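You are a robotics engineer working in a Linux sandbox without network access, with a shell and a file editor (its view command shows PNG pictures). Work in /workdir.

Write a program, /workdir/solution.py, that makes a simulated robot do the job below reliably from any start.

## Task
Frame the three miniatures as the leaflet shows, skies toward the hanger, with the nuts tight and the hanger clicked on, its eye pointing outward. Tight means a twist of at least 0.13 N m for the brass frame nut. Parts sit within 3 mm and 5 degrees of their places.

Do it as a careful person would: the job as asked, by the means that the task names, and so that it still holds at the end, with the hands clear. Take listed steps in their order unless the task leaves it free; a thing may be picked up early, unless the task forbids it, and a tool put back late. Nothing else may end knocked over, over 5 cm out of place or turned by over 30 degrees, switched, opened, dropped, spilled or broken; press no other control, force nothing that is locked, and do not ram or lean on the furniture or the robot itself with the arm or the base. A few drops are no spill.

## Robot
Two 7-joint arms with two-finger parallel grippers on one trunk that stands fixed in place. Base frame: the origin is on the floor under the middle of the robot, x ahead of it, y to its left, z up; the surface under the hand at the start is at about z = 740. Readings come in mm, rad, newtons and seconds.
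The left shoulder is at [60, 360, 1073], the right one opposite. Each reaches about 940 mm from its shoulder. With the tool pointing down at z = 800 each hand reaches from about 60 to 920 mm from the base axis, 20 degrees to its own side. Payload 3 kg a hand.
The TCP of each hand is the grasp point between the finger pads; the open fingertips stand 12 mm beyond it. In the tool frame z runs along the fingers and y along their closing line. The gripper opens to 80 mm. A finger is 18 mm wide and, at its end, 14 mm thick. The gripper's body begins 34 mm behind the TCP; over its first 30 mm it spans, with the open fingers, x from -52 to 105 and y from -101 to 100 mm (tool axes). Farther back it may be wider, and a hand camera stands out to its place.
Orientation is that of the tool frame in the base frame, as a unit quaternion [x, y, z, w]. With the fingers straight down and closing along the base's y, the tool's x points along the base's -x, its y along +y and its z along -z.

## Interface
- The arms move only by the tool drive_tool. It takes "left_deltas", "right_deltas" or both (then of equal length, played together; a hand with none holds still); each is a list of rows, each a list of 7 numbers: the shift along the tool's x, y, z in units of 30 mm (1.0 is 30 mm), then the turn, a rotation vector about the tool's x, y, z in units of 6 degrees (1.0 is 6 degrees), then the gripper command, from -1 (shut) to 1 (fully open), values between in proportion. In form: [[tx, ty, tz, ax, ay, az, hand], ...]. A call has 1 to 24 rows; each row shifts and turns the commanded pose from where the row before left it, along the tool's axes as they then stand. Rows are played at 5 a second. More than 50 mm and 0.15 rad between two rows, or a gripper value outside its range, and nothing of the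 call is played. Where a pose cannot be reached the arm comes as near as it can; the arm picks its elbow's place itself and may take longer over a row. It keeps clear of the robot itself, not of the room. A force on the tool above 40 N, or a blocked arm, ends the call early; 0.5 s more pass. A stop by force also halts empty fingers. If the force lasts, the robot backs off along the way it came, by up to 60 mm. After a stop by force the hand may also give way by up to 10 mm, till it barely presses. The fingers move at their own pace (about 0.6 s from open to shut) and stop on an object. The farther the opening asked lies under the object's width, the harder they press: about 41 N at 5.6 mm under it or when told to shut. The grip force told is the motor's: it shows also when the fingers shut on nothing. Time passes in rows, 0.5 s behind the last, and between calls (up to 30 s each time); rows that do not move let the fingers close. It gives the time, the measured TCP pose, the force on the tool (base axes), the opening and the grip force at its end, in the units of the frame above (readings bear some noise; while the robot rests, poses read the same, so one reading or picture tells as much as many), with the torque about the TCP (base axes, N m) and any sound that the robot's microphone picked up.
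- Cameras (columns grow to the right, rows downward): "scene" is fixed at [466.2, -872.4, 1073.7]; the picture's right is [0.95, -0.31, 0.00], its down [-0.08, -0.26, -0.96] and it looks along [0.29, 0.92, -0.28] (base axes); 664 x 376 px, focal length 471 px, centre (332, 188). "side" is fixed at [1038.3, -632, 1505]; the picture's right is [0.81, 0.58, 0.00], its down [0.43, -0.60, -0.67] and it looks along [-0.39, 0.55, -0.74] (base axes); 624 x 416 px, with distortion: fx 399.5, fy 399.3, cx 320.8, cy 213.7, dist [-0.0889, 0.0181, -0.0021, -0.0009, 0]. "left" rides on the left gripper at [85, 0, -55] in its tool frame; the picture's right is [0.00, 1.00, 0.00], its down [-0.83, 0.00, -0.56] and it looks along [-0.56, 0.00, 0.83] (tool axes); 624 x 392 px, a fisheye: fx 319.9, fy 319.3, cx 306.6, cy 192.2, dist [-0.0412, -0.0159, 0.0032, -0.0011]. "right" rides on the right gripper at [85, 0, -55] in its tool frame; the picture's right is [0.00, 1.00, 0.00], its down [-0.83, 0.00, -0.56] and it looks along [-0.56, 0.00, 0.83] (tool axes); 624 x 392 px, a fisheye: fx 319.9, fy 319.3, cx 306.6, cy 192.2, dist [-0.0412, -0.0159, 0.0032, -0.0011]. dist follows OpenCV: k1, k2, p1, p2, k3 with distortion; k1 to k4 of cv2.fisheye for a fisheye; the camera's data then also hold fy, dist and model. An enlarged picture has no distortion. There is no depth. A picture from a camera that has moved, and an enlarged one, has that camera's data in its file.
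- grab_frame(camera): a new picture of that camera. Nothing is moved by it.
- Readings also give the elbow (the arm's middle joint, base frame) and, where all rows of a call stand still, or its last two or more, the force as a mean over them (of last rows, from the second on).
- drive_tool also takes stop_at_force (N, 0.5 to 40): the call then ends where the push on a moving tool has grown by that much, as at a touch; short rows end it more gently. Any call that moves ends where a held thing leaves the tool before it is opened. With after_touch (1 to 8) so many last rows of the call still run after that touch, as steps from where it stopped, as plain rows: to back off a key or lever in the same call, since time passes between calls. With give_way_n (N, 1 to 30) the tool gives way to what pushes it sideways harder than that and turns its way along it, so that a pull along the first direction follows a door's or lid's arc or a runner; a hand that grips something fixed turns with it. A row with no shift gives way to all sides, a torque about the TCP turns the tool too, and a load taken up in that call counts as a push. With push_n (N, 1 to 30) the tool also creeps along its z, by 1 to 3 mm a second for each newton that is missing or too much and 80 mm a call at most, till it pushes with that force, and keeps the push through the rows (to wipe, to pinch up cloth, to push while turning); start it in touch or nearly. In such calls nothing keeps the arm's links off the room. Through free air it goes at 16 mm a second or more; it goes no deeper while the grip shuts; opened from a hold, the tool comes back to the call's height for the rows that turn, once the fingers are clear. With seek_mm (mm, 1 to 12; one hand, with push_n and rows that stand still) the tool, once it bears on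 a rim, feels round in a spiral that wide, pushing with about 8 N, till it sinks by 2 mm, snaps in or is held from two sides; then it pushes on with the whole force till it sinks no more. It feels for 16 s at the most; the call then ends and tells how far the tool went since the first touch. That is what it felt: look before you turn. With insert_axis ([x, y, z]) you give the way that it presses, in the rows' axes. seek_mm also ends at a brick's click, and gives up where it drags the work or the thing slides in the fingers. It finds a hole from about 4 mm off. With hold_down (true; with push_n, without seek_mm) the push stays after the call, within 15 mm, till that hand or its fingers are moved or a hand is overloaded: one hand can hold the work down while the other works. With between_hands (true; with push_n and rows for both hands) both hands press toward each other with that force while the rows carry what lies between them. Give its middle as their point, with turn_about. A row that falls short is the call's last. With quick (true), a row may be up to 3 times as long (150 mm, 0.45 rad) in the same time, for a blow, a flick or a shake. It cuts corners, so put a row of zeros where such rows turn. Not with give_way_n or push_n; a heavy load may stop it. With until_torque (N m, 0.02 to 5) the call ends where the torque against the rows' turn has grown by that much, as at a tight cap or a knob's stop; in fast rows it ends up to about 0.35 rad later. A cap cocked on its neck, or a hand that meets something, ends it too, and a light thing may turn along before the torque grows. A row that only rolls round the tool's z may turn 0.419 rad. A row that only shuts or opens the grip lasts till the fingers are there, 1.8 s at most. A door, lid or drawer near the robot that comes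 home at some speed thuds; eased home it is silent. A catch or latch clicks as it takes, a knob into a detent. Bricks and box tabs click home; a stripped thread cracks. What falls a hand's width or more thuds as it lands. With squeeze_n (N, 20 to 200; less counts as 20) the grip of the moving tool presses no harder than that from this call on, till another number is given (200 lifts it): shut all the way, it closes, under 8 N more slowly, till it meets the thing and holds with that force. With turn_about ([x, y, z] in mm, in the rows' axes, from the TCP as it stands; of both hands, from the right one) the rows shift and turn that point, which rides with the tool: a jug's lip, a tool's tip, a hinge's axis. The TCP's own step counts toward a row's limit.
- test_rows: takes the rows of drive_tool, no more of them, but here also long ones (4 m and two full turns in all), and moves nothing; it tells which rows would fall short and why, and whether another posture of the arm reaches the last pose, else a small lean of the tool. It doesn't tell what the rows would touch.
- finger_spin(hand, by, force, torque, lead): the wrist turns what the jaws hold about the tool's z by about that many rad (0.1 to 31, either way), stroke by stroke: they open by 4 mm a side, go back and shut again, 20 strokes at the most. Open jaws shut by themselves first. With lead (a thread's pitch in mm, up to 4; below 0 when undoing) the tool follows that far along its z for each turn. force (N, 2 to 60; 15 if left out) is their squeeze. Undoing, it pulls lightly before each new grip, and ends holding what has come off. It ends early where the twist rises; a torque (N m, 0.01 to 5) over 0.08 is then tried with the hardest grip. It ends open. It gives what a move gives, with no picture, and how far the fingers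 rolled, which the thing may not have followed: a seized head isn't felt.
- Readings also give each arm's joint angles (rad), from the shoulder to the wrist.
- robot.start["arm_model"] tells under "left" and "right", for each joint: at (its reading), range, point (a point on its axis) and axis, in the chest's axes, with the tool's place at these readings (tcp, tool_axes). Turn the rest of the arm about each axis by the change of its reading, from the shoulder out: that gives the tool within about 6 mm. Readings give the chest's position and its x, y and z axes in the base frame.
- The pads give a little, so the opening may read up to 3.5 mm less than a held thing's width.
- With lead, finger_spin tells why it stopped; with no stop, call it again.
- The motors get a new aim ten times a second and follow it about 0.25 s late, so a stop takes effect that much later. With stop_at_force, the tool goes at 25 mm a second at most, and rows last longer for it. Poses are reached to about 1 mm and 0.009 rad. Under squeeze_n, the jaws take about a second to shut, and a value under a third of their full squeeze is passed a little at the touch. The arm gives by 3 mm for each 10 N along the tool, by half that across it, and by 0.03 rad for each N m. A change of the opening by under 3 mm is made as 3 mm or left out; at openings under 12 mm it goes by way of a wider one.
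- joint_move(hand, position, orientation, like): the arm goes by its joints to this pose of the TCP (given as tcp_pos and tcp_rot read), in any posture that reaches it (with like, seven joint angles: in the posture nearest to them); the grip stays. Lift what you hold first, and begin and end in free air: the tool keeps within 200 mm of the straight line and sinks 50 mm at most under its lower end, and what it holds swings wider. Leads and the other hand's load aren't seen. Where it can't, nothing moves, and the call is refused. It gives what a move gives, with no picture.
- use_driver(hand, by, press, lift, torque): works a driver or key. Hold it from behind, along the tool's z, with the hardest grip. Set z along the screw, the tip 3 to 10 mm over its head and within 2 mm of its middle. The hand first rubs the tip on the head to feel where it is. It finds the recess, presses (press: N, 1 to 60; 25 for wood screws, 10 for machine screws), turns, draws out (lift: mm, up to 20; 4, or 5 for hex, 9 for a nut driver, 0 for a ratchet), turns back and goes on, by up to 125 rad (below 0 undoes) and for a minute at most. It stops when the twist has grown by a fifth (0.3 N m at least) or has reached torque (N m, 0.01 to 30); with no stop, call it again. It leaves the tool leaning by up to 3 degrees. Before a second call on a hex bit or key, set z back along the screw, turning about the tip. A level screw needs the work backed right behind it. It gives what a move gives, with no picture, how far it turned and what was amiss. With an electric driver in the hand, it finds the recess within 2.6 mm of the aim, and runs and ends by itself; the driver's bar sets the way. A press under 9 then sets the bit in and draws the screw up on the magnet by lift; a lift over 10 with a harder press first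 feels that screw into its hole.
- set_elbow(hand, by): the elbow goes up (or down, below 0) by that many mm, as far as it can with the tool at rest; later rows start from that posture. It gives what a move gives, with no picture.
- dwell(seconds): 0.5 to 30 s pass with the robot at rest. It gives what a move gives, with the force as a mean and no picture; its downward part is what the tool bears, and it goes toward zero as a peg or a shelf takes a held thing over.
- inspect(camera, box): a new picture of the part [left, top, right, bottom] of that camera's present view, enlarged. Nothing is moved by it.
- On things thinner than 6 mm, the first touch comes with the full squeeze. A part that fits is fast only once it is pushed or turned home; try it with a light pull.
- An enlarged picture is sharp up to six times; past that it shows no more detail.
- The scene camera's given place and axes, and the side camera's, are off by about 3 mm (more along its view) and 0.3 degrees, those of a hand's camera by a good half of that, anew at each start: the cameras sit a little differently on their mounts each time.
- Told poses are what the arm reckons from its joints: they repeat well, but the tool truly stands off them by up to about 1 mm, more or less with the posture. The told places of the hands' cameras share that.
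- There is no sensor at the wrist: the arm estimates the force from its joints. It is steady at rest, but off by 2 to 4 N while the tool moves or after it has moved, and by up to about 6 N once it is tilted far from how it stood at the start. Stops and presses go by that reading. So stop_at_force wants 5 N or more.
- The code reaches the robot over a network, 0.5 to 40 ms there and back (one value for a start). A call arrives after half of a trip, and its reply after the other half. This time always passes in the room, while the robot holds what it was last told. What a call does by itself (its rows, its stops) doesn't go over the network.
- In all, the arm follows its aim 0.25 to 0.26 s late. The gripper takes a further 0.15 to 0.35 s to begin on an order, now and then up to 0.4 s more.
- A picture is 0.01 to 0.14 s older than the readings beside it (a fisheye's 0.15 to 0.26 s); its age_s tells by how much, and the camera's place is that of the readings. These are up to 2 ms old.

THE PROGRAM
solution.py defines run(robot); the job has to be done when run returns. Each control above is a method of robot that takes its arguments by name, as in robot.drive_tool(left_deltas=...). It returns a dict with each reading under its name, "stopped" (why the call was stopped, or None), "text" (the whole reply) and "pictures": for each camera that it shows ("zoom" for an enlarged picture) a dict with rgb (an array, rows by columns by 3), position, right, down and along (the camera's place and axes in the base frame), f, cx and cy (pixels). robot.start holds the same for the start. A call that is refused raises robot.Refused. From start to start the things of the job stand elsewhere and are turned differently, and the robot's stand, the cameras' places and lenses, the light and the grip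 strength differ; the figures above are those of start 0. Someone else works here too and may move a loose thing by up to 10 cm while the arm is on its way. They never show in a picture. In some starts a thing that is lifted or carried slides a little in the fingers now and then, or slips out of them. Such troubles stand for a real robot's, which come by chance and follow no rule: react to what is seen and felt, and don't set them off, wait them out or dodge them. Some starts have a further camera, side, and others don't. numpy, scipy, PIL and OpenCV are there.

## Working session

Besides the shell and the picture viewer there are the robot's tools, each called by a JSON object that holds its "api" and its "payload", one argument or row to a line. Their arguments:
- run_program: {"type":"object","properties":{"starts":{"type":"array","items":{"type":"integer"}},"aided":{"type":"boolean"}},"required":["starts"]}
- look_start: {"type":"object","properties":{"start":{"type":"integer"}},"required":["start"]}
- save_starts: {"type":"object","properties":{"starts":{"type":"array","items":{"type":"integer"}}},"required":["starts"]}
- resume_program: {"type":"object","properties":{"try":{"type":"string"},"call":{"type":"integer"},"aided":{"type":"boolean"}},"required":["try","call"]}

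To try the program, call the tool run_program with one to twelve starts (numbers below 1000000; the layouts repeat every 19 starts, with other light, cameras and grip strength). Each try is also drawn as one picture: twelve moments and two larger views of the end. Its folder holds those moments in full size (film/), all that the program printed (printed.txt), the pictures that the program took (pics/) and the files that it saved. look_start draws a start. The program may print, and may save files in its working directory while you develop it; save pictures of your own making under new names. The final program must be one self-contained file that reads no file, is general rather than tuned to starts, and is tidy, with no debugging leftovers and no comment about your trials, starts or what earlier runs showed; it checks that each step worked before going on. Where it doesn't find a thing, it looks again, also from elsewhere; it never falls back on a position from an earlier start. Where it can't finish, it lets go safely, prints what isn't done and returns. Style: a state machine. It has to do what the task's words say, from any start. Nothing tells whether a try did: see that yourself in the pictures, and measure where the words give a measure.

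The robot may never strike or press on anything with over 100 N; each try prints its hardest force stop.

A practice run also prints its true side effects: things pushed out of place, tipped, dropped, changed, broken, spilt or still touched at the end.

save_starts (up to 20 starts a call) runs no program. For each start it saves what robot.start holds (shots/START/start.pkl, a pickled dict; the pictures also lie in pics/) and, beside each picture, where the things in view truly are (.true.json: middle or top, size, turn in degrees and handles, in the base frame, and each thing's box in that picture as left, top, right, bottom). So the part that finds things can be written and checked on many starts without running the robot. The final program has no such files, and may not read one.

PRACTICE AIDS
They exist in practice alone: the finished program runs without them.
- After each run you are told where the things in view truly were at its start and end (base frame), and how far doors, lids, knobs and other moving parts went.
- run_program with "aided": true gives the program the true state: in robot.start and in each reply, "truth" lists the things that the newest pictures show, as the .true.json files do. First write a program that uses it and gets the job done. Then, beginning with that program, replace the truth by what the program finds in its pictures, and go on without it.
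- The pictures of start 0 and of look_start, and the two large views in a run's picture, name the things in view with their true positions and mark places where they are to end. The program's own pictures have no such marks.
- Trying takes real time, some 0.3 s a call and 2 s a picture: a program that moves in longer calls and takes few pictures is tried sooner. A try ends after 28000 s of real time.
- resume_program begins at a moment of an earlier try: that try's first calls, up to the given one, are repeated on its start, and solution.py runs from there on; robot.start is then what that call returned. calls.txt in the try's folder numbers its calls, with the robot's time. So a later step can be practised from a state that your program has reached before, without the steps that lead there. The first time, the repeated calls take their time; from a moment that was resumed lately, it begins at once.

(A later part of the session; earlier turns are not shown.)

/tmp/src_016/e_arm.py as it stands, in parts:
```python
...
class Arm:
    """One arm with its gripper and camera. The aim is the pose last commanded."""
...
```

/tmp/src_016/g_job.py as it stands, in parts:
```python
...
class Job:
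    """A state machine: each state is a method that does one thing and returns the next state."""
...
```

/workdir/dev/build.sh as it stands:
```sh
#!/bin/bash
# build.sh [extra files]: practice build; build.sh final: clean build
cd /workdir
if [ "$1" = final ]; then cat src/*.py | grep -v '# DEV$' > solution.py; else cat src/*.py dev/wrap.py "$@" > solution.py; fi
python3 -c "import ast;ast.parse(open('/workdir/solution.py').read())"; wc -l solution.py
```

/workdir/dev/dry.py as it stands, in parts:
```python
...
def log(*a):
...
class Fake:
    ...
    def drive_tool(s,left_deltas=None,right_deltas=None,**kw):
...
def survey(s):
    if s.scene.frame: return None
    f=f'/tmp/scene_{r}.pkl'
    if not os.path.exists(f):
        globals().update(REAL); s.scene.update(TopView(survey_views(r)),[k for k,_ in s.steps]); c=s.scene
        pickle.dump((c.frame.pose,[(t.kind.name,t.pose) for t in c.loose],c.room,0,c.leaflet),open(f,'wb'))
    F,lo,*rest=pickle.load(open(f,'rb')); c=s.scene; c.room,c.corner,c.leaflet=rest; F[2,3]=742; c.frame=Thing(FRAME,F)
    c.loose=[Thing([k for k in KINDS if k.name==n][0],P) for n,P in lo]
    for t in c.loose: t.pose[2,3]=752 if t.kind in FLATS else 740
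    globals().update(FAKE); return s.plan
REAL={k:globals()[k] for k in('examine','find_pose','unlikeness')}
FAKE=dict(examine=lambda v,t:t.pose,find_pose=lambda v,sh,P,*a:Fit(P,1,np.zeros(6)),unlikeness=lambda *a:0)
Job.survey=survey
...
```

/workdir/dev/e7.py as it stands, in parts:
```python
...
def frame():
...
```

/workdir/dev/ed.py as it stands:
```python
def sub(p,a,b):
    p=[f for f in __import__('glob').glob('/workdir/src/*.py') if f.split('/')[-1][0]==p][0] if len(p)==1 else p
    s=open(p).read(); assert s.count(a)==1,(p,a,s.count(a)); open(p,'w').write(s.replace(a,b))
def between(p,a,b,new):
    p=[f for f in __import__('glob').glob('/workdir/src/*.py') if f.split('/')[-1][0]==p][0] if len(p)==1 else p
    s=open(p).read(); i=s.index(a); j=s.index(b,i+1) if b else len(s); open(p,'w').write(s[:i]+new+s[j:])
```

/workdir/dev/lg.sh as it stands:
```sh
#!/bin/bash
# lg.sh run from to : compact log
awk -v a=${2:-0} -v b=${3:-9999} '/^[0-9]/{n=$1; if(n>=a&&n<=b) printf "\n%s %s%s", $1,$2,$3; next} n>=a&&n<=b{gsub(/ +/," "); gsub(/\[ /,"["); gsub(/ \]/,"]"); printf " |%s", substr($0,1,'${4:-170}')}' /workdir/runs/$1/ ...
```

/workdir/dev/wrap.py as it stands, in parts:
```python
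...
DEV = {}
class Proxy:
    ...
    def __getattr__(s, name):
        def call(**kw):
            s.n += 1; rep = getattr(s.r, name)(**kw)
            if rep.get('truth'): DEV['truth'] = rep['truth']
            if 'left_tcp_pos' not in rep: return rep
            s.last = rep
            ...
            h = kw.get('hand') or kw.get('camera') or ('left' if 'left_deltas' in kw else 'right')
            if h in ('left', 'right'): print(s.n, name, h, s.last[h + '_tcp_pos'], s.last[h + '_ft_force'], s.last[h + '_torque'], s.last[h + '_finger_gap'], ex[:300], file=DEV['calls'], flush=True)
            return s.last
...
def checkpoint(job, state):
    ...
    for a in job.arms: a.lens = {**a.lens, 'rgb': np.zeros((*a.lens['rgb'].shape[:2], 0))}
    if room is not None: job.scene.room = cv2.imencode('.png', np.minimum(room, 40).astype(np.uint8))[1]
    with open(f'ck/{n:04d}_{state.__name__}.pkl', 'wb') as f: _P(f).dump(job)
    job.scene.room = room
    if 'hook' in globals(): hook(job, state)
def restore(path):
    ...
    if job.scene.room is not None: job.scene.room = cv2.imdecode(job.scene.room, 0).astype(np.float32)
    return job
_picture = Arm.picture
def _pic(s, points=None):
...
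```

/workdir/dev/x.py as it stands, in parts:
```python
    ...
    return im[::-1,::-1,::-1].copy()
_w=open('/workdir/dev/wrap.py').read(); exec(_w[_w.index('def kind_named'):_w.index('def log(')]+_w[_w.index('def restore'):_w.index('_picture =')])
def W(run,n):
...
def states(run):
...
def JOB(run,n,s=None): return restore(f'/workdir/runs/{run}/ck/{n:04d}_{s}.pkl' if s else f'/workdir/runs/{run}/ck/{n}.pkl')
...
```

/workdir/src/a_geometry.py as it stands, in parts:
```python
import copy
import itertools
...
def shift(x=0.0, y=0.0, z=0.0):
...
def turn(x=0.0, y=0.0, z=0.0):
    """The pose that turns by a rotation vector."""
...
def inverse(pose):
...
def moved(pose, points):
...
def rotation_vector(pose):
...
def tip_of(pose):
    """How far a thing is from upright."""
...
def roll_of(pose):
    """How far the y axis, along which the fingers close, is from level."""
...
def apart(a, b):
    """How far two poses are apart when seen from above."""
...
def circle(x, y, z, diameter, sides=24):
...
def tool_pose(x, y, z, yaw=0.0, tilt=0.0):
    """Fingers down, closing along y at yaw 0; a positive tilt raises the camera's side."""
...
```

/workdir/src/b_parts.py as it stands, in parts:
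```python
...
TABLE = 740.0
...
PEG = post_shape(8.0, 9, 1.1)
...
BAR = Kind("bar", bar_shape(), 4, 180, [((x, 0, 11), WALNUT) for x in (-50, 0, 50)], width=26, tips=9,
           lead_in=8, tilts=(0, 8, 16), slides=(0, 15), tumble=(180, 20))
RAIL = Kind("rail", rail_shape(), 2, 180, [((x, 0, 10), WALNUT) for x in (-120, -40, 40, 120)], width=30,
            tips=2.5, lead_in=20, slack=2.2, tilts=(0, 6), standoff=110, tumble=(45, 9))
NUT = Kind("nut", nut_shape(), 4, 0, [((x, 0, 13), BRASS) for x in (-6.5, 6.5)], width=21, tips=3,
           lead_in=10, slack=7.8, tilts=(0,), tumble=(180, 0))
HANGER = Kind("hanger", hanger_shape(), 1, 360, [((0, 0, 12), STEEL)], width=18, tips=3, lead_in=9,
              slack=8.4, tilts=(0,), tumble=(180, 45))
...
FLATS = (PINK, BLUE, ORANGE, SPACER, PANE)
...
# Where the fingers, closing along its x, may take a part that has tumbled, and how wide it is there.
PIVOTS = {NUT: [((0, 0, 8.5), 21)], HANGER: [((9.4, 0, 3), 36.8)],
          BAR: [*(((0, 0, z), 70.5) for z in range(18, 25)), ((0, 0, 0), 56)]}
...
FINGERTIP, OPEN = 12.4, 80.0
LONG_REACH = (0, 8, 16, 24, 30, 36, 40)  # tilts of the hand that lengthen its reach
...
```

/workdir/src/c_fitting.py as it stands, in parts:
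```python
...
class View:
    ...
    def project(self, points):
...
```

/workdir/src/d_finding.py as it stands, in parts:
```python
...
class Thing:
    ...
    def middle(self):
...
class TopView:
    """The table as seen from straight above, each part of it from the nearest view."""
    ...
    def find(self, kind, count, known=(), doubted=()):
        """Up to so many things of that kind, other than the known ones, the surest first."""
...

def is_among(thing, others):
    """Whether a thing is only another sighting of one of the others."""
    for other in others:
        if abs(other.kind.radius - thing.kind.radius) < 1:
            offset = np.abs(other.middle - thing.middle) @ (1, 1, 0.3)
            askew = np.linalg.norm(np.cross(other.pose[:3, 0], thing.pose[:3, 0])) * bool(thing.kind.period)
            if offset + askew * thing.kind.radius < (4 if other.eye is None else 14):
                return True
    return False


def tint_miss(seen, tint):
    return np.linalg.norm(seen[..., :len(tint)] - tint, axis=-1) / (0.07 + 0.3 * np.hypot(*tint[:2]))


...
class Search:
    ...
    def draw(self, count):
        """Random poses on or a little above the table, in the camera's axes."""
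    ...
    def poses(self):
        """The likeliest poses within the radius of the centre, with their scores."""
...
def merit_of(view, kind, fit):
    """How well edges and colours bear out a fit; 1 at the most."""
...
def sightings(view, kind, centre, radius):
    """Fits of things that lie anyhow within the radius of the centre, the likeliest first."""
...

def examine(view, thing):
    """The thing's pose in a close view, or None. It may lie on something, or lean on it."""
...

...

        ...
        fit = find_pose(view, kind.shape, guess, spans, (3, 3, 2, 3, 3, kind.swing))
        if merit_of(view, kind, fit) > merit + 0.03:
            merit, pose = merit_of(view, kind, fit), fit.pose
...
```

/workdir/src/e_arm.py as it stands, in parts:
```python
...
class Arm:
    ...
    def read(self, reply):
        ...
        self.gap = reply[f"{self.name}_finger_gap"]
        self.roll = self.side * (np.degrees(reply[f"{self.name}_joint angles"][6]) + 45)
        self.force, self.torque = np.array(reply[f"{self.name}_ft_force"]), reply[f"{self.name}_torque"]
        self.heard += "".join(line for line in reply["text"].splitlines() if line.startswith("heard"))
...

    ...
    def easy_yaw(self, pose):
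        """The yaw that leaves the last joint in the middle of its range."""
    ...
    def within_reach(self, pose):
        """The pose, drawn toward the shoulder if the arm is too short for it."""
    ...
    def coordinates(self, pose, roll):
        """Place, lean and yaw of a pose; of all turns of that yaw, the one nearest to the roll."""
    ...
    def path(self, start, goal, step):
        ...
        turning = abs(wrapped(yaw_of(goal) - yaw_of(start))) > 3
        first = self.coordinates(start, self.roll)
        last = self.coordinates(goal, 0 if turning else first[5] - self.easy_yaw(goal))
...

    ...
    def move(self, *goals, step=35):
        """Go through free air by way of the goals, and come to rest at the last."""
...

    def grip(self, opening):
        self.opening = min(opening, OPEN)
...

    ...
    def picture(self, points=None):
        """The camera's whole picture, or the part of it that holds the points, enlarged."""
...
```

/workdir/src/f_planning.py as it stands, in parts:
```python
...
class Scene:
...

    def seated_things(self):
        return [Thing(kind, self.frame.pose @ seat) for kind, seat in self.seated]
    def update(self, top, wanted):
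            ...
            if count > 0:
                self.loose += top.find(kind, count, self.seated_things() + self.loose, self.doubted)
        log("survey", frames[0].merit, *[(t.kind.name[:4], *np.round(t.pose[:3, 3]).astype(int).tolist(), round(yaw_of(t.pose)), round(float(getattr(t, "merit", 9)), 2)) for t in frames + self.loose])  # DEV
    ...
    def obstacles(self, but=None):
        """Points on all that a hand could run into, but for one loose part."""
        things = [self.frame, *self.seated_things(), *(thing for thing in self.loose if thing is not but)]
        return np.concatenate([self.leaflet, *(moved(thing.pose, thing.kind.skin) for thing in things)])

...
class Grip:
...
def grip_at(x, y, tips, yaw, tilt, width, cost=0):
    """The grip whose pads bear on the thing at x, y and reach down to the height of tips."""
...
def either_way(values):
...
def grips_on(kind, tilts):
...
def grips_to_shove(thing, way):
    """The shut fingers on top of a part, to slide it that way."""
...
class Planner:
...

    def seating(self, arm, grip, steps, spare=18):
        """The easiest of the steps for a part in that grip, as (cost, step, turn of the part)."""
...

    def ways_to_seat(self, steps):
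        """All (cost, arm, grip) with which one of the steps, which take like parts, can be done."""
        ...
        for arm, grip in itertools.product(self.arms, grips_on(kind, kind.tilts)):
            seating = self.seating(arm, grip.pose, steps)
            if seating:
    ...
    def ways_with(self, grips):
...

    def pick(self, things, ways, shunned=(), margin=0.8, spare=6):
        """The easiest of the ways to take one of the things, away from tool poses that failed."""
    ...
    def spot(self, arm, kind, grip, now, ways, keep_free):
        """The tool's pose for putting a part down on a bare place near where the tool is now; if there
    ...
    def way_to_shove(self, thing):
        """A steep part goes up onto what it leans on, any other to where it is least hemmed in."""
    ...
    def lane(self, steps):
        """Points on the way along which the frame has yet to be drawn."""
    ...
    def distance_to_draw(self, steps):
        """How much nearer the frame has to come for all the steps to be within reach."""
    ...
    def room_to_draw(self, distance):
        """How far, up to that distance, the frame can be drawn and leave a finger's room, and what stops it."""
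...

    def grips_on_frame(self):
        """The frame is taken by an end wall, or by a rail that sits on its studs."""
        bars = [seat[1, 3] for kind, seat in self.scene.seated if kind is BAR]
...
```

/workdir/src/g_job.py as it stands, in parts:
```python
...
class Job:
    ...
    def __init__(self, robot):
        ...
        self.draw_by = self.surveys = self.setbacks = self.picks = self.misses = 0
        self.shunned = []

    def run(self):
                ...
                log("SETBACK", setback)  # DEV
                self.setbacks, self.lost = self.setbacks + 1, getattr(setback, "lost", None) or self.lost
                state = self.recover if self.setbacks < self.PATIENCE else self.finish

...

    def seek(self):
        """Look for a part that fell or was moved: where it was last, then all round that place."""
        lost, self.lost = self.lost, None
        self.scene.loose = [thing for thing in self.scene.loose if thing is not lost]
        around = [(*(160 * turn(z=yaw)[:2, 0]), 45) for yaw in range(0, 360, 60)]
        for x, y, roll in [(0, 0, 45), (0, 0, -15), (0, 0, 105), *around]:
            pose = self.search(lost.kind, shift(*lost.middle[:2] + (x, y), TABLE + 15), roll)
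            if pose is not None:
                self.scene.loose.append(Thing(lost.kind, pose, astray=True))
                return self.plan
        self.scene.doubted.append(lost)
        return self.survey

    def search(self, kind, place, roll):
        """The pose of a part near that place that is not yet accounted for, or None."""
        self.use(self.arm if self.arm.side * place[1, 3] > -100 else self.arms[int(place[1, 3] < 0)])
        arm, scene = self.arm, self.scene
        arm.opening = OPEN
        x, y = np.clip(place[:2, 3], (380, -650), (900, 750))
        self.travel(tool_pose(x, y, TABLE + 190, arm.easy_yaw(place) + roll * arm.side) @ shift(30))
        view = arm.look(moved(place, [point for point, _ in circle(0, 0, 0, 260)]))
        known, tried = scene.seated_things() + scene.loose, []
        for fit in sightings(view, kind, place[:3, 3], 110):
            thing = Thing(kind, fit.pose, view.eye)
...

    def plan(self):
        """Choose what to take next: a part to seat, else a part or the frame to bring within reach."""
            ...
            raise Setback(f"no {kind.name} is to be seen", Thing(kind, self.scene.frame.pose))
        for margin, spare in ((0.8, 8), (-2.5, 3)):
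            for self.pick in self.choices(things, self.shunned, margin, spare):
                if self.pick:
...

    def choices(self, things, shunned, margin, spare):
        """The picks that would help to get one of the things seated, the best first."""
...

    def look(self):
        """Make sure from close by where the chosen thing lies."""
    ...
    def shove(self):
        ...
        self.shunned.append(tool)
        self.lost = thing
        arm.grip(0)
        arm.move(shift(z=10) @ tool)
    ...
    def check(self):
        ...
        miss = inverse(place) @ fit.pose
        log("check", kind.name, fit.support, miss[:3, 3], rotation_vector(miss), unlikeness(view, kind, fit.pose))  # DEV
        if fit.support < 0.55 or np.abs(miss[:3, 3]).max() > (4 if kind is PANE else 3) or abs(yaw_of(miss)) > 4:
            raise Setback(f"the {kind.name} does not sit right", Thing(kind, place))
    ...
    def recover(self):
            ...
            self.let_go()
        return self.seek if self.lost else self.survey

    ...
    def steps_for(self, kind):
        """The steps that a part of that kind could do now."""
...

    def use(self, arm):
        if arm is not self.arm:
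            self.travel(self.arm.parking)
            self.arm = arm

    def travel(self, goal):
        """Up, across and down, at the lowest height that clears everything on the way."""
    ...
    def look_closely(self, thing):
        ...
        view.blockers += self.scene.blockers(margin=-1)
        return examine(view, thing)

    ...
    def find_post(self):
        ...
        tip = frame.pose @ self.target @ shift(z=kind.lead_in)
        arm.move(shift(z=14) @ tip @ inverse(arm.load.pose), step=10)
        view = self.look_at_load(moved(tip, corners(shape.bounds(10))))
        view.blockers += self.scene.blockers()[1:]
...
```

```bash
cd /workdir && export OMP_NUM_THREADS=1 && cat > /tmp/e.py <<'E'
exec(open('dev/ed.py').read())
sub('b','((9.4, 0, 3), 36.8)','((9.4, 0, 5), 36.8)')
between('d','def is_among(','def tint_miss(','''def is_among(thing, others):
    """Whether a thing is only another sighting of one of the others."""
    for other in others:
        surveyed = other.eye is not None
        if other.kind is thing.kind or (surveyed and other.kind in FLATS and thing.kind in FLATS):
            offset = np.abs(other.middle - thing.middle) @ (1, 1, 0.3)
            askew = np.linalg.norm(np.cross(other.pose[:3, 0], thing.pose[:3, 0])) * bool(thing.kind.period)
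            if offset + askew * thing.kind.radius < (15 if surveyed or thing.kind not in FLATS else 5):
                return True
    return False


''')
sub('d','def examine(view, thing):','def examine(view, thing, others):')
sub('d','if merit_of(view, kind, fit) > merit + 0.03:','if merit_of(view, kind, fit) > merit + 0.03 and not is_among(Thing(kind, fit.pose), others):')
sub('f','''    def seated_things(self):''','''    def parts(self, but=None):
        return [thing for thing in self.seated_things() + self.loose if thing is not but]

    def seated_things(self):''')
sub('f','''        things = [self.frame, *self.seated_things(), *(thing for thing in self.loose if thing is not but)]
''','''        things = [self.frame, *self.parts(but)]
''')
sub('f','top.find(kind, count, self.seated_things() + self.loose, self.doubted)','top.find(kind, count, self.parts(), self.doubted)')
sub('g','return examine(view, thing)','return examine(view, thing, self.scene.parts(but=thing))')
between('g','    def seek(self):','    def plan(self):','''    def seek(self):
        """Look from the next lookout for a part that fell or was moved."""
        (place, roll), kind, scene = self.lookouts.pop(0), self.lost.kind, self.scene
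        self.use(self.arm if self.arm.side * place[1, 3] > -100 else self.arms[int(place[1, 3] < 0)])
        arm, (x, y) = self.arm, np.clip(place[:2, 3], (380, -650), (900, 750))
        arm.opening = OPEN
        self.travel(tool_pose(x, y, TABLE + 190, arm.easy_yaw(place) + roll * arm.side) @ shift(30))
        view, tried = arm.look(moved(place, [point for point, _ in circle(0, 0, 0, 260)])), []
        for fit in sightings(view, kind, place[:3, 3], 110):
            thing = Thing(kind, fit.pose, view.eye)
            if len(tried) < 3 and merit_of(view, kind, fit) > 0.45 and not is_among(thing, scene.parts() + tried):
                tried.append(thing)
                pose = self.look_closely(thing)
                if pose is not None:
                    scene.loose.append(Thing(kind, pose, astray=True))
                    self.lookouts.clear()
                    return self.plan
        if self.lookouts:
            return self.seek
        scene.doubted.append(self.lost)
        return self.survey

''')
sub('g','''                self.setbacks, self.lost = self.setbacks + 1, getattr(setback, "lost", None) or self.lost
''','''                if getattr(setback, "lost", None):
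                    self.lose(setback.lost)
                self.setbacks += 1
''')
sub('g','        self.shunned = []\n','        self.shunned, self.lookouts = [], []\n')
sub('g','        self.lost = thing\n','        self.lose(thing)\n')
sub('g','return self.seek if self.lost else self.survey','return self.seek if self.lookouts else self.survey')
sub('g','''    def use(self, arm):
        if arm is not self.arm:
            self.travel(self.arm.parking)
''','''    def lose(self, thing):
        """Note where to look for a part that is no longer where it was: there, then all round."""
        self.lost, self.scene.loose = thing, [other for other in self.scene.loose if other is not thing]
        place = shift(*thing.middle[:2], TABLE + 15)
        self.lookouts = ([(place, roll) for roll in (45, -15, 105)]
                         + [(place @ turn(z=yaw) @ shift(160), 45) for yaw in range(0, 360, 60)])

    def use(self, arm):
        if arm is not self.arm or arm.is_wound():
            self.travel(self.arm.parking)
            self.arm.unwind()
''')
sub('e','''        self.roll = self.side * (np.degrees(reply[f"{self.name}_joint angles"][6]) + 45)
''','''        self.joints = np.degrees(reply[f"{self.name}_joint angles"])
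''')
sub('e','self.coordinates(start, self.roll)','self.coordinates(start, self.side * (self.joints[6] + 45))')
sub('e','''    def grip(self, opening):''','''    def is_wound(self):
        """Whether the upper arm has twisted so far, move by move, that it loses reach."""
        return abs(self.joints[2]) > 80

    def unwind(self):
        if self.is_wound():
            pose = {"position": self.aim[:3, 3].tolist(),
                    "orientation": Rotation.from_matrix(self.aim[:3, :3]).as_quat().tolist()}
            with contextlib.suppress(self.robot.Refused):
                like = list(self.robot.start[f"{self.name}_joint angles"])
                self.read(self.robot.joint_move(hand=self.name, like=like, **pose))
            log("unwind", self.joints)  # DEV

    def grip(self, opening):''')
sub('a','import copy','import contextlib\nimport copy')
# lookahead and holds
between('f','''        """The frame is taken by an end wall''','','''        """The frame is taken by an end wall, by a rail on its studs, or else by a bar in its channel."""
        bars = [seat[1, 3] for kind, seat in self.scene.seated if kind is BAR]
        grips = [grip_at(-12, y, 15, yaw, tilt, 13.5, 13) for y in (130.2, -130.2) for yaw in (0, 180)
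                 for tilt in either_way(LONG_REACH) if all(abs(y - bar) > 30 for bar in bars)]
        return grips + [Grip(seat @ grip.pose, grip.width, grip.cost + 2 * abs(seat[1, 3]))
                        for kind, seat in self.scene.seated if kind in (BAR, RAIL)
                        for grip in grips_on(kind, LONG_REACH)]

    def is_ready_for_bars(self, steps):
        """Whether the frame can stay where it is while bars keep the fingers from its end walls."""
        rails = [step for step in steps if step[0] is RAIL]
        return any(self.ways_to_seat(rails)) and all(any(self.ways_to_seat([step])) for step in steps[:BAR.count])
''')
sub('f','def ways_to_seat(self, steps):','def ways_to_seat(self, steps, spare=18):')
sub('f','self.seating(arm, grip.pose, steps)','self.seating(arm, grip.pose, steps, spare)')
sub('f','def seating(self, arm, grip, steps, spare=18):','def seating(self, arm, grip, steps, spare):')
sub('f','def pick(self, things, ways, shunned=(), margin=0.8, spare=6):','def pick(self, things, ways, margin, spare, shunned=()):')
sub('g','((0.8, 8), (-2.5, 3))','((0.8, 18), (-2.5, 12))')
between('g','    def choices(self','    def look(self):','''    def choices(self, things, margin, spare):
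        """The picks that would help to get one of the things seated, the best first."""
        planner, first, steps = self.planner, things[0], self.steps_for(things[0].kind)

        def pick(thing, grips):
            return planner.pick([thing], planner.ways_with(grips), margin, spare - 9, self.shunned)

        if first.astray and (len(self.shunned) % 3 == 2 or (margin < 0 and self.picks % 2)):
            yield pick(first, grips_to_shove(first, planner.way_to_shove(first)))
        ways = list(planner.ways_to_seat(steps, spare))
        if first.kind is BAR and len(steps) == BAR.count and margin > 0 and not planner.is_ready_for_bars(self.steps):
            ways = []
        level = [thing for thing in things if roll_of(thing.pose) < 5 and tip_of(thing.pose) < 15]
        yield planner.pick(level, ways, margin, spare - 9, self.shunned)
        self.draw_by, blocker = planner.room_to_draw(planner.distance_to_draw(self.steps))
        if self.draw_by >= 15 and not (ways and first.astray):
            yield pick(self.scene.frame, planner.grips_on_frame())
        for fetch in filter(None, (pick(thing, grips_to_fetch(thing)) for thing in things if ways)):
            if planner.spot(fetch.arm, first.kind, fetch.grip, fetch.tool, ways, planner.lane(self.steps)) is not None:
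                yield fetch
        if blocker:
            yield pick(blocker, grips_to_fetch(blocker))

''')
sub('g','self.choices(things, self.shunned, margin, spare)','self.choices(things, margin, spare)')
s=open('dev/wrap.py').read()
s=s.replace("s.last[h + '_finger_gap'], ex","s.last[h + '_finger_gap'], 'q', np.round(np.degrees(s.last[h + '_joint angles'][:3])).astype(int).tolist(), ex")
s=s.replace("    if room is not None: job.scene.room =","    clutter, job.scene.clutter = job.scene.clutter, None\n    if room is not None: job.scene.room =").replace("    job.scene.room = room\n","    job.scene.room, job.scene.clutter = room, clutter\n")
s=s.replace("    return job\n","    if job.scene.room is not None: job.scene.clutter = TopView.points[::4, ::4][job.scene.room[::4, ::4] == 0] - (0, 0, 2)\n    return job\n")
open('dev/wrap.py','w').write(s)
s=open('dev/dry.py').read()
s=s.replace("examine=lambda v,t:t.pose","examine=lambda v,t,o:t.pose").replace("F[2,3]=742;","F[2,3]=742; c.clutter=TopView.points[::4,::4][c.room[::4,::4]==0]-(0,0,2);")
open('dev/dry.py','w').write(s)
E
python3 /tmp/e.py; (timeout 570 python3 dev/dry.py 'R6[:5]' > /tmp/o0 2>&1 &  timeout 570 python3 dev/dry.py 'R6[5:]' > /tmp/o1 2>&1; wait); cat /tmp/o0 /tmp/o1 | grep -v "^The min"
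```

```text
006_start0 311 2212 26s L:pin L:blu/t8 L:fra/d15 R:rai >(683,-488) L:fra/d90 L:ora L:spa L:spa L:spa L:pan L:pan L:pan R:bar R:bar R:bar R:bar/t24/long >(596,-222) R:bar R:rai R:rai R:nut R:nut R:nut R:nut/t16 >(541,-82) L:nut R:han
006_start1 264 1956 8s L:pin L:blu L:ora L:spa L:spa L:spa L:pan L:pan L:pan L:bar L:bar R:bar R:bar L:rai L:rai L:nut R:nut L:nut L:nut R:han
006_start2 368 2660 23s L:fra/d50 L:nut >(572,184) L:fra/d30 L:pin/t4 L:blu L:ora L:spa L:spa L:spa/t4 L:pan L:pan L:pan/t4 R:bar/t8 R:bar >(600,-166) L:bar R:bar/t8 >(668,-82) L:bar R:bar >(669,-68) L:bar L:rai L:fra/d67 L:rai L:nut R:nut R:nut >(572,-53) L:nut R:nut/t40 >(606,0) L:nut R:han
006_start4 272 1965 12s L:pin L:blu L:ora L:spa L:spa L:spa L:pan L:pan L:pan L:bar L:bar R:bar R:bar R:rai L:rai R:nut L:nut R:nut R:nut >(474,-151) L:nut L:han
006_start7 316 2247 10s L:pin L:blu L:ora/t12 L:spa L:spa L:spa/t12 L:pan L:pan L:pan/t12 R:bar R:bar/t8 L:fra/d20 R:bar/t16 R:bar/t24 >(581,-135) L:bar L:rai L:fra/d60 L:rai/M R:nut R:nut R:nut R:nut >(544,-95) L:nut R:han >(557,-67) L:han
006_start8 299 2162 9s L:pin L:blu L:ora L:spa L:spa L:spa L:pan L:pan L:pan L:bar L:bar R:bar R:bar/t8 L:rai L:rai R:nut L:nut R:nut >(558,-67) L:nut R:nut >(572,-53) L:nut R:han/t30 >(595,-14) L:han
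006_start11 294 2115 10s L:pin L:blu L:ora L:spa L:spa L:spa L:pan L:pan L:pan R:bar/t8 R:bar R:bar/t16 L:fra/d27 L:bar/t36/long >(509,-124) L:bar L:rai L:rai R:nut L:nut L:nut R:nut R:han >(502,-123) L:han
006_start12 297 2188 11s L:pin L:blu L:ora L:spa L:spa L:spa L:pan L:pan L:pan R:bar L:bar/t8 R:bar/t16 L:bar/t16/long >(485,225) L:bar L:rai L:rai L:nut L:nut L:nut R:nut >(488,-137) L:nut R:han >(502,-124) L:han
006_start15 269 1891 8s L:pin L:blu L:ora L:spa L:spa L:spa L:pan L:pan L:pan R:bar R:bar R:bar R:bar L:rai L:rai L:nut R:nut R:nut L:nut L:fra/d17 L:han
006_start17 286 2070 7s L:pin L:blu L:ora/t4 L:spa L:spa L:spa/t4 L:pan L:pan L:pan/t4 R:bar R:bar R:bar/t8 L:fra/d67 R:bar R:rai L:rai R:nut R:nut R:nut L:nut R:han >(543,-96) L:han
```

```bash
cd /workdir && export OMP_NUM_THREADS=1 && cat > /tmp/e.py <<'E'
exec(open('dev/ed.py').read())
sub('f','def grips_on_frame(self):','def grips_on_frame(self, handles):')
sub('f','by an end wall, by a rail on its studs, or else by a bar in its channel."""','by an end wall, or by a seated part of a kind that may serve as a handle."""')
sub('f','if kind in (BAR, RAIL)\n','if kind in handles\n')
sub('g','planner.grips_on_frame()','planner.grips_on_frame([RAIL] if margin > 0 else [RAIL, BAR])')
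E
python3 /tmp/e.py; cat > dev/trep.py <<'E'
exec(open('/workdir/dev/x.py').read())
import collections; D=collections.defaultdict(list)
def log(*a):
    if a[0] in('frame','post','held'): D[a[0],s,K].append((round(a[1],2),r,n))
    if a[0]=='check': D['check',s,K].append((round(a[2],2),r,n)); D['u',s,K].append((-round(float(a[5]),2),r,n))
    if a[0]=='calibrate': D['cal','',''].append((round(a[2],2),r,n))
Job.travel=lambda *a:0; Arm.move=lambda *a,**k:0
def look(a,p=None):
    v=W(r,Q.pop(0)); a.pose,a.gap=v.picture['tool'],v.picture['gap']; return v
Arm.look=look; Arm.picture=lambda a,p=None:look(a).picture
for r in eval(sys.argv[1]):
    for n,s,Q,nx in states(r):
        if s in('align','check','draw_frame','prepare') and Q:
            J=JOB(r,n,s); K=(J.step[0].name[-6:] if s in('align','check') else '')
            try: getattr(J,s)()
            except Setback as e: print(r,n,s,K,e)
            except IndexError: pass
for k in sorted(D): print(k,[a[0] for a in sorted(D[k])[:3]],np.median([a[0] for a in D[k]]).round(2),min(D[k])[1][-2:],min(D[k])[2])
E
timeout 570 python3 dev/trep.py "[f'016_start{s}' for s in (39,41,43,55,91,47,56,38)]"
```

```text
016_start39 368 align rail the frame is not where it was seen
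016_start39 383 align rail the frame is not where it was seen
016_start39 392 align rail the frame is not where it was seen
016_start39 398 align rail the frame is not where it was seen
016_start39 403 align rail the frame is not where it was seen
016_start39 428 align rail the frame is not where it was seen
016_start39 437 align rail the frame is not where it was seen
016_start43 288 align bar the frame is not where it was seenTraceback (most recent call last):
  File "/workdir/dev/trep.py", line 15, in <module>
    try: getattr(J,s)()
         ~~~~~~~~~~~~^^
  File "/workdir/src/g_job.py", line 192, in draw_frame
    self.let_go()
    ~~~~~~~~~~~^^
  File "/workdir/src/g_job.py", line 388, in let_go
    self.arm.grip(self.arm.gap + 6)
    ~~~~~~~~~~~~~^^^^^^^^^^^^^^^^^^
  File "/workdir/src/e_arm.py", line 164, in grip
    self.play([self.aim] * 2)
    ~~~~~~~~~^^^^^^^^^^^^^^^^
  File "/workdir/src/e_arm.py", line 100, in play
    self.read(self.robot.drive_tool(**{f"{self.name}_deltas": rows}, **options))
              ^^^^^^^^^^^^^^^^^^^^^
AttributeError: 'NoneType' object has no attribute 'drive_tool'
```

```bash
cd /workdir && export OMP_NUM_THREADS=1 && sed -i 's/^Job.travel=lambda \*a:0;/Job.let_go=Job.travel=lambda *a:0;/; s/except Setback as e: print(r,n,s,K,e)/except Setback as e: pass/' dev/trep.py; timeout 570 python3 dev/trep.py "[f'016_start{s}' for s in (39,41,43,55,91,47,56,38)]"; dev/lg.sh 016_start39 362 404 130
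```

```text
('cal', '', '') [0.94, 0.94, 0.95] 0.96 43 0
('check', 'check', 'bar') [0.8, 0.9, 0.91] 0.96 47 260
('check', 'check', 'hanger') [0.86, 0.87, 0.88] 0.88 43 557
('check', 'check', 'iature') [0.83, 0.83, 0.85] 0.94 47 102
('check', 'check', 'nut') [0.74, 0.81, 0.81] 0.9 55 605
('check', 'check', 'pane') [0.84, 0.86, 0.89] 1.0 56 157
('check', 'check', 'rail') [0.86, 0.86, 0.87] 0.89 39 534
('check', 'check', 'spacer') [0.76, 0.79, 0.8] 0.84 56 93
('frame', 'align', 'bar') [0.34, 0.37, 0.44] 0.72 56 358
('frame', 'align', 'hanger') [0.63, 0.66, 0.73] 0.76 55 636
('frame', 'align', 'iature') [0.65, 0.72, 0.73] 0.81 39 49
('frame', 'align', 'nut') [0.61, 0.64, 0.65] 0.71 41 342
('frame', 'align', 'pane') [0.79, 0.84, 0.87] 0.93 43 142
('frame', 'align', 'rail') [0.46, 0.46, 0.47] 0.95 39 368
('frame', 'align', 'spacer') [0.81, 0.86, 0.86] 0.92 56 121
('frame', 'check', 'bar') [0.82, 0.9, 0.91] 0.96 56 241
('frame', 'check', 'hanger') [0.63, 0.7, 0.71] 0.71 55 645
('frame', 'check', 'iature') [0.91, 0.92, 0.94] 0.98 56 76
('frame', 'check', 'nut') [0.6, 0.66, 0.69] 0.73 55 568
('frame', 'check', 'pane') [0.86, 0.87, 0.93] 0.96 47 199
('frame', 'check', 'rail') [0.67, 0.73, 0.73] 0.88 43 340
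('frame', 'check', 'spacer') [0.86, 0.93, 0.94] 0.96 38 141
('frame', 'draw_frame', '') [0.3, 0.47, 0.52] 0.47 38 99
('held', 'align', 'bar') [0.0, 0.0, 0.0] 0.0 38 338
('held', 'align', 'hanger') [0.0, 0.0, 0.0] 0.0 39 747
('held', 'align', 'iature') [0.0, 0.0, 0.0] 0.0 38 31
('held', 'align', 'nut') [0.0, 0.0, 0.0] 0.0 39 543
('held', 'align', 'pane') [0.0, 0.0, 0.0] 0.0 38 188
('held', 'align', 'rail') [0.0, 0.16, 0.19] 0.31 39 527
('held', 'align', 'spacer') [0.0, 0.0, 0.0] 0.0 38 130
('post', 'align', 'hanger') [0.44, 0.6, 0.64] 0.66 39 747
('post', 'align', 'nut') [0.66, 0.68, 0.7] 0.76 41 395
('u', 'check', 'bar') [-0.48, -0.39, -0.39] -0.26 56 265
('u', 'check', 'hanger') [-0.37, -0.35, -0.35] -0.35 41 629
('u', 'check', 'iature') [-0.45, -0.44, -0.43] -0.31 91 54
('u', 'check', 'nut') [-1.09, -1.01, -0.6] -0.4 91 367
('u', 'check', 'pane') [-0.32, -0.32, -0.31] -0.18 41 199
('u', 'check', 'rail') [-0.36, -0.36, -0.35] -0.31 55 435
('u', 'check', 'spacer') [-0.29, -0.23, -0.21] -0.12 56 139
368 align[13] | held 0.51 [0.32 0.17 2.54] [-0.01 0.4 -0.08] | frame 0.96 [-0.1 0.01] 742.72 [-0.01 0.21] -163.26
370 insert[13] | settle 9 [-0.21 -0.51 -0.35] 0.16 | insert rail [0.59 -0.11 15.05] -0.25 1.22 stopped in row 1
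383 align[13] | held 0.52 [0.2 0.12 0.71] [-0.01 -0.04 -0.16] | frame 0.95 [-0.03 -0.05] 742.36 [-0.02 0.21] -163.24
385 insert[13] | settle 4 [0. 0.04 -0.37] 0.07 | insert rail [0.2 0.61 15.72] 0.07 1.25 stopped in row 1
392 align[13] | held 0.52 [-0.41 -0.05 0.25] [0. -0.32 -0.09] | frame 0.95 [-0.11 0.06] 742.47 [-0.03 0.2] -163.24
394 insert[13] | settle 1 [0.04 -0.13 0.12] -0.11 | insert rail [0.85 -0.7 16.04] -0.02 1.55 stopped in row 1
398 align[13] | held 0.53 [0.17 0.38 -0.17] [-0.01 -0.09 0.05] | frame 0.95 [0.19 0.07] 742.33 [-0.04 0.22] -163.26
400 insert[13] | settle 0 [-0.06 0.15 -0.28] 0.05 | insert rail [1.01 -0.24 16.03] -0.04 1.63 stopped in row 1
403 align[13] | held 0.48 [-1.12 0.05 0.34] [0.02 0.13 0.26] | frame 0.97 [-0.04 -0.16] 742.52 [-0.05 0.18] -163.23
```

```bash
cd /workdir && export OMP_NUM_THREADS=1 && python3 - <<'E'
s=open('dev/trep.py').read()
s=s.replace("Job.let_go=Job.travel=lambda *a:0; Arm.move=lambda *a,**k:0","def mv(a,*x,**k):\n    if Q: a.pose=W(r,Q[0]).picture['tool']\nJob.let_go=Job.travel=lambda j,*a:mv(j.arm); Arm.move=mv")
s=s.replace("for k in sorted(D): print","for k in sorted(D):\n  if k[1]!='check': print")
open('dev/trep.py','w').write(s)
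E
timeout 570 python3 dev/trep.py "[f'016_start{s}' for s in (39,41,43,55,91,47,56,38)]"; cat runs/016*/log.txt | grep "   insert" | sed 's/\[ */[/; s/[a-z]* miniature/mini/' | python3 -c "
import sys,re,collections
D=collections.defaultdict(list)
for l in sys.stdin:
    D[l.split()[1]].append(float(re.search(r'\[(.*)\]',l)[1].split()[2]))
for k,v in D.items(): print(k,len(v),sorted(collections.Counter(round(x) for x in v).items()))"; grep -c "insert rail" runs/016*/log.txt | grep -v ":0"
```

```text
('cal', '', '') [0.94, 0.94, 0.95] 0.96 43 0
('frame', 'align', 'bar') [0.39, 0.43, 0.43] 0.95 56 315
('frame', 'align', 'hanger') [0.63, 0.66, 0.73] 0.77 55 636
('frame', 'align', 'iature') [0.88, 0.94, 0.95] 0.99 39 49
('frame', 'align', 'nut') [0.65, 0.66, 0.66] 0.73 43 351
('frame', 'align', 'pane') [0.81, 0.85, 0.85] 0.93 56 148
('frame', 'align', 'rail') [0.86, 0.87, 0.89] 0.97 39 446
('frame', 'align', 'spacer') [0.89, 0.9, 0.91] 0.97 56 131
('frame', 'draw_frame', '') [0.89, 0.97, 0.98] 0.97 55 366
('held', 'align', 'bar') [0.46, 0.5, 0.5] 0.85 38 664
('held', 'align', 'hanger') [0.54, 0.71, 0.71] 0.81 43 548
('held', 'align', 'iature') [0.77, 0.8, 0.81] 0.88 56 51
('held', 'align', 'nut') [0.68, 0.69, 0.69] 0.87 43 351
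('held', 'align', 'pane') [0.48, 0.51, 0.53] 0.7 55 177
('held', 'align', 'rail') [0.34, 0.34, 0.34] 0.44 39 403
('held', 'align', 'spacer') [0.75, 0.8, 0.83] 0.87 56 121
('post', 'align', 'hanger') [0.0, 0.0, 0.0] 0.32 39 747
('post', 'align', 'nut') [0.66, 0.69, 0.7] 0.76 41 395
mini 28 [(-1, 1), (0, 21), (1, 6)]
spacer 26 [(-1, 2), (0, 21), (1, 2), (6, 1)]
pane 26 [(-1, 3), (0, 19), (1, 4)]
bar 36 [(-1, 14), (0, 13), (1, 1), (6, 3), (7, 1), (9, 3), (11, 1)]
rail 22 [(0, 6), (1, 4), (11, 1), (12, 1), (14, 2), (15, 2), (16, 6)]
nut 21 [(5, 3), (6, 11), (7, 6), (10, 1)]
hanger 6 [(0, 2), (1, 2), (8, 1), (9, 1)]
runs/016_start39/log.txt:14
runs/016_start41/log.txt:2
runs/016_start43/log.txt:2
runs/016_start55/log.txt:2
runs/016_start91/log.txt:2
```

```bash
cd /workdir && export OMP_NUM_THREADS=1 && cat > /tmp/a.py <<'E'
exec(open('/workdir/dev/x.py').read())
ims=[]
for r,K,i in (('016_start39',RAIL,0),('016_start41',RAIL,0),('016_start39',HANGER,0),('016_start43',HANGER,0),('016_start55',HANGER,0)):
    L=[(n,Q,nx) for n,s,Q,nx in states(r) if s=='align' and Q and JOB(r,n,s).step[0] is K]; n,Q,nx=L[i]
    J=JOB(r,nx); v=W(r,Q[-1]); P=v.picture['tool']@J.arm.load.pose
    im=draw(v,K.shape,P)
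    if K is HANGER:
        for p in v.project(moved(J.scene.frame.pose@J.target@shift(z=9),PEG.points[:60])): cv2.circle(im,tuple(p.round().astype(int).tolist()),1,(255,0,255),-1)
        im=cv2.resize(im,(627,627))
    else: im=cv2.resize(im,(940,590))
    ims.append(im)
cv2.imwrite('dev/v.png',np.vstack([np.hstack(ims[:2]),np.hstack(ims[2:])[:,:1880]]))
E
python3 /tmp/a.py; grep -h -B3 "insert hanger" runs/016*/log.txt | grep "post\|insert h" | cut -c1-70
```

```text
   post 0.0 [0. 0. 0.] [2.  2.  0.2]
   insert hanger [0.15 0.49 9.15] 0.05 0.43 stopped in row 6
   post 0.0 [0. 0. 0.] [2.  2.  0.2]
   insert hanger [-0.23  0.13  1.27] -0.2 0.3 stopped in row 1
   post 0.74 [-0.62  0.43 -0.08] [0.21 0.04 0.19]
   insert hanger [1.29 0.35 0.58] -0.09 0.71 stopped in row 4
   post 0.77 [-1.04  0.07 -0.04] [0.21 0.04 0.2 ]
   insert hanger [ 0.7  -0.17  0.2 ] 0.06 0.29 stopped in row 1
   post 0.77 [-1.27 -0.19 -0.03] [0.21 0.04 0.2 ]
   insert hanger [ 0.86 -0.07  0.49] -0.12 0.56 stopped in row 5
   post 0.0 [0. 0. 0.] [2.  2.  0.2]
   insert hanger [-0.03  0.25  7.98] -0.08 0.07 stopped in row 8
```

View /workdir/dev/v.png

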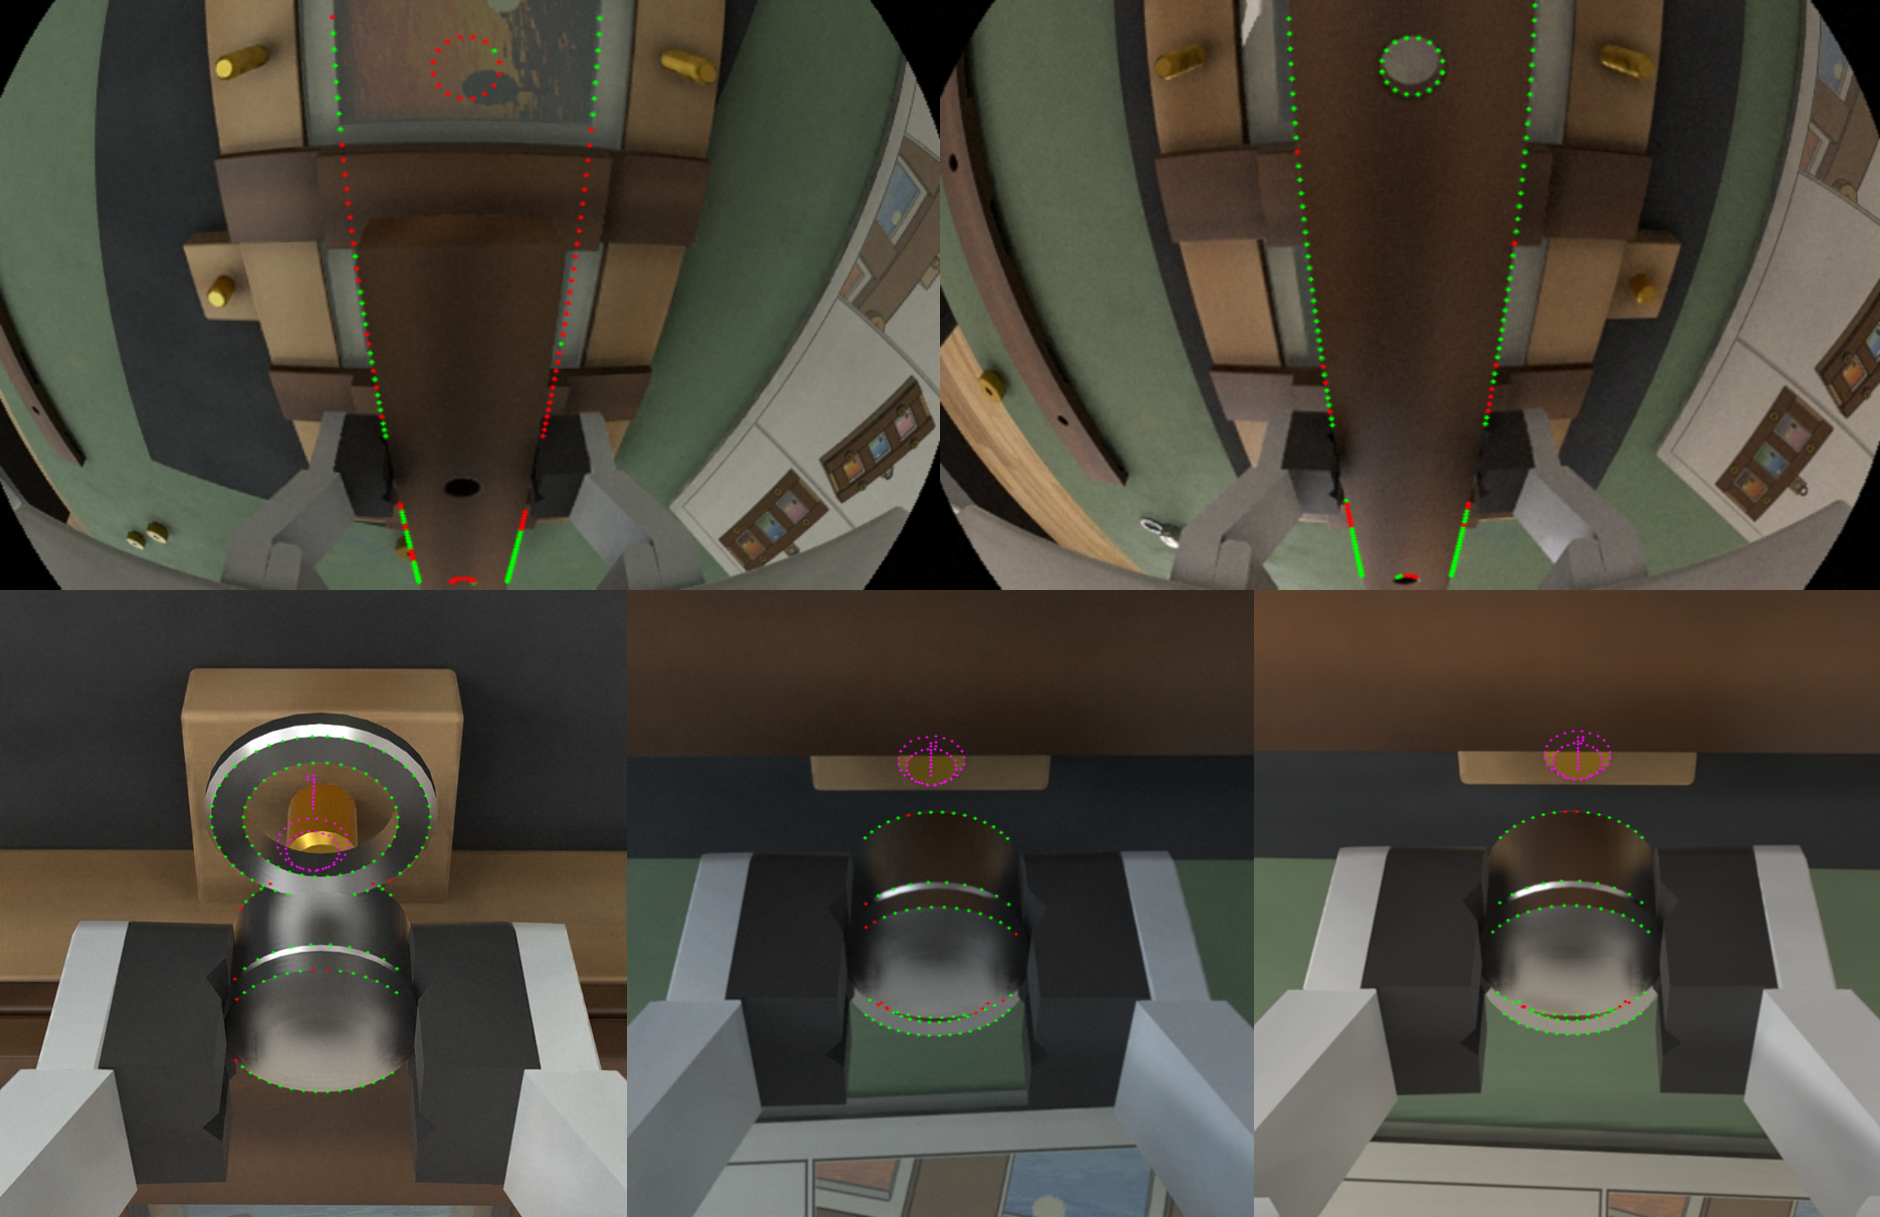

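```bash
cd /workdir && export OMP_NUM_THREADS=1 && cat > /tmp/e.py <<'E'
exec(open('dev/ed.py').read())
sub('g','''        arm.move(shift(z=14) @ tip @ inverse(arm.load.pose), step=10)
''','''        lookout = shift(z=14) @ tip @ inverse(arm.load.pose) if kind is NUT else arm.aim @ shift(-20)
        arm.move(arm.within_reach(lookout), step=10)
''')
sub('g','''        if fit.support < 0.55 or np.abs(miss''','''        if merit_of(view, kind, fit) < 0.45 or np.abs(miss''')
sub('g','log("check", kind.name, fit.support,','log("check", kind.name, merit_of(view, kind, fit),')
E
python3 /tmp/e.py; sed -i "s/if k\[1\]!='check'/if k[0]=='check'/" dev/trep.py; timeout 570 python3 dev/trep.py "[f'016_start{s}' for s in (39,41,55,47,56)]"
cat > dev/e12.py <<'E'
_play = Arm.play
def play(self, poses, **options):
    if 'rng' not in DEV:
        DEV['rng'] = np.random.default_rng(int(abs(self.robot.start['left_tcp_pos'][0] * 10 + self.robot.start['right_tcp_pos'][1] * 1000)) + SEED)
    rng = DEV['rng']
    if not self.load or options or apart(poses[0], poses[-1]) < 60 or rng.random() > CHANCE.get(self.load.kind.name, CHANCE['']) or DEV.get('dropped') == DEV['seated']:
        return _play(self, poses, **options)
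    DEV['dropped'] = DEV['seated']
    while len(poses) > 18: _play(self, poses[:8]); poses = poses[8:]
    j = len(poses) - 1 - int(rng.integers(0, min(len(poses), 11)))
    rows = []; poses = (poses + poses[-1:] * 3)[:j + 4]
    for n, pose in enumerate(poses):
        step, self.aim = inverse(self.aim) @ pose, pose
        rows.append(np.r_[step[:3, 3] / 30, rotation_vector(step) / 6, -1 if n < j else min(1, 2 * (self.load.gap + 5) / OPEN - 1)].tolist())
    log('INJECT', self.load.kind.name)
    self.read(self.robot.drive_tool(**{f'{self.name}_deltas': rows}))
    return _play(self, [self.aim] * 2)
Arm.play = play
def hook(job, state): DEV['seated'] = len(job.scene.seated)
SEED, CHANCE = 0, {'': 0.35, 'hanger': 0.8, 'nut': 0.45}
E
dev/build.sh dev/e12.py
```

```text
('check', 'check', 'bar') [np.float64(0.76), np.float64(0.88), np.float64(0.89)] 0.94 47 260
('check', 'check', 'hanger') [0.87, 0.88, 0.88] 0.88 41 629
('check', 'check', 'iature') [np.float64(0.83), 0.83, 0.83] 0.94 39 57
('check', 'check', 'nut') [0.74, 0.86, 0.86] 0.93 55 605
('check', 'check', 'pane') [np.float64(0.67), np.float64(0.7), np.float64(0.7)] 0.77 47 199
('check', 'check', 'rail') [0.86, 0.86, 0.87] 0.89 39 534
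('check', 'check', 'spacer') [0.76, 0.8, 0.82] 0.84 56 93
1906 solution.py
```

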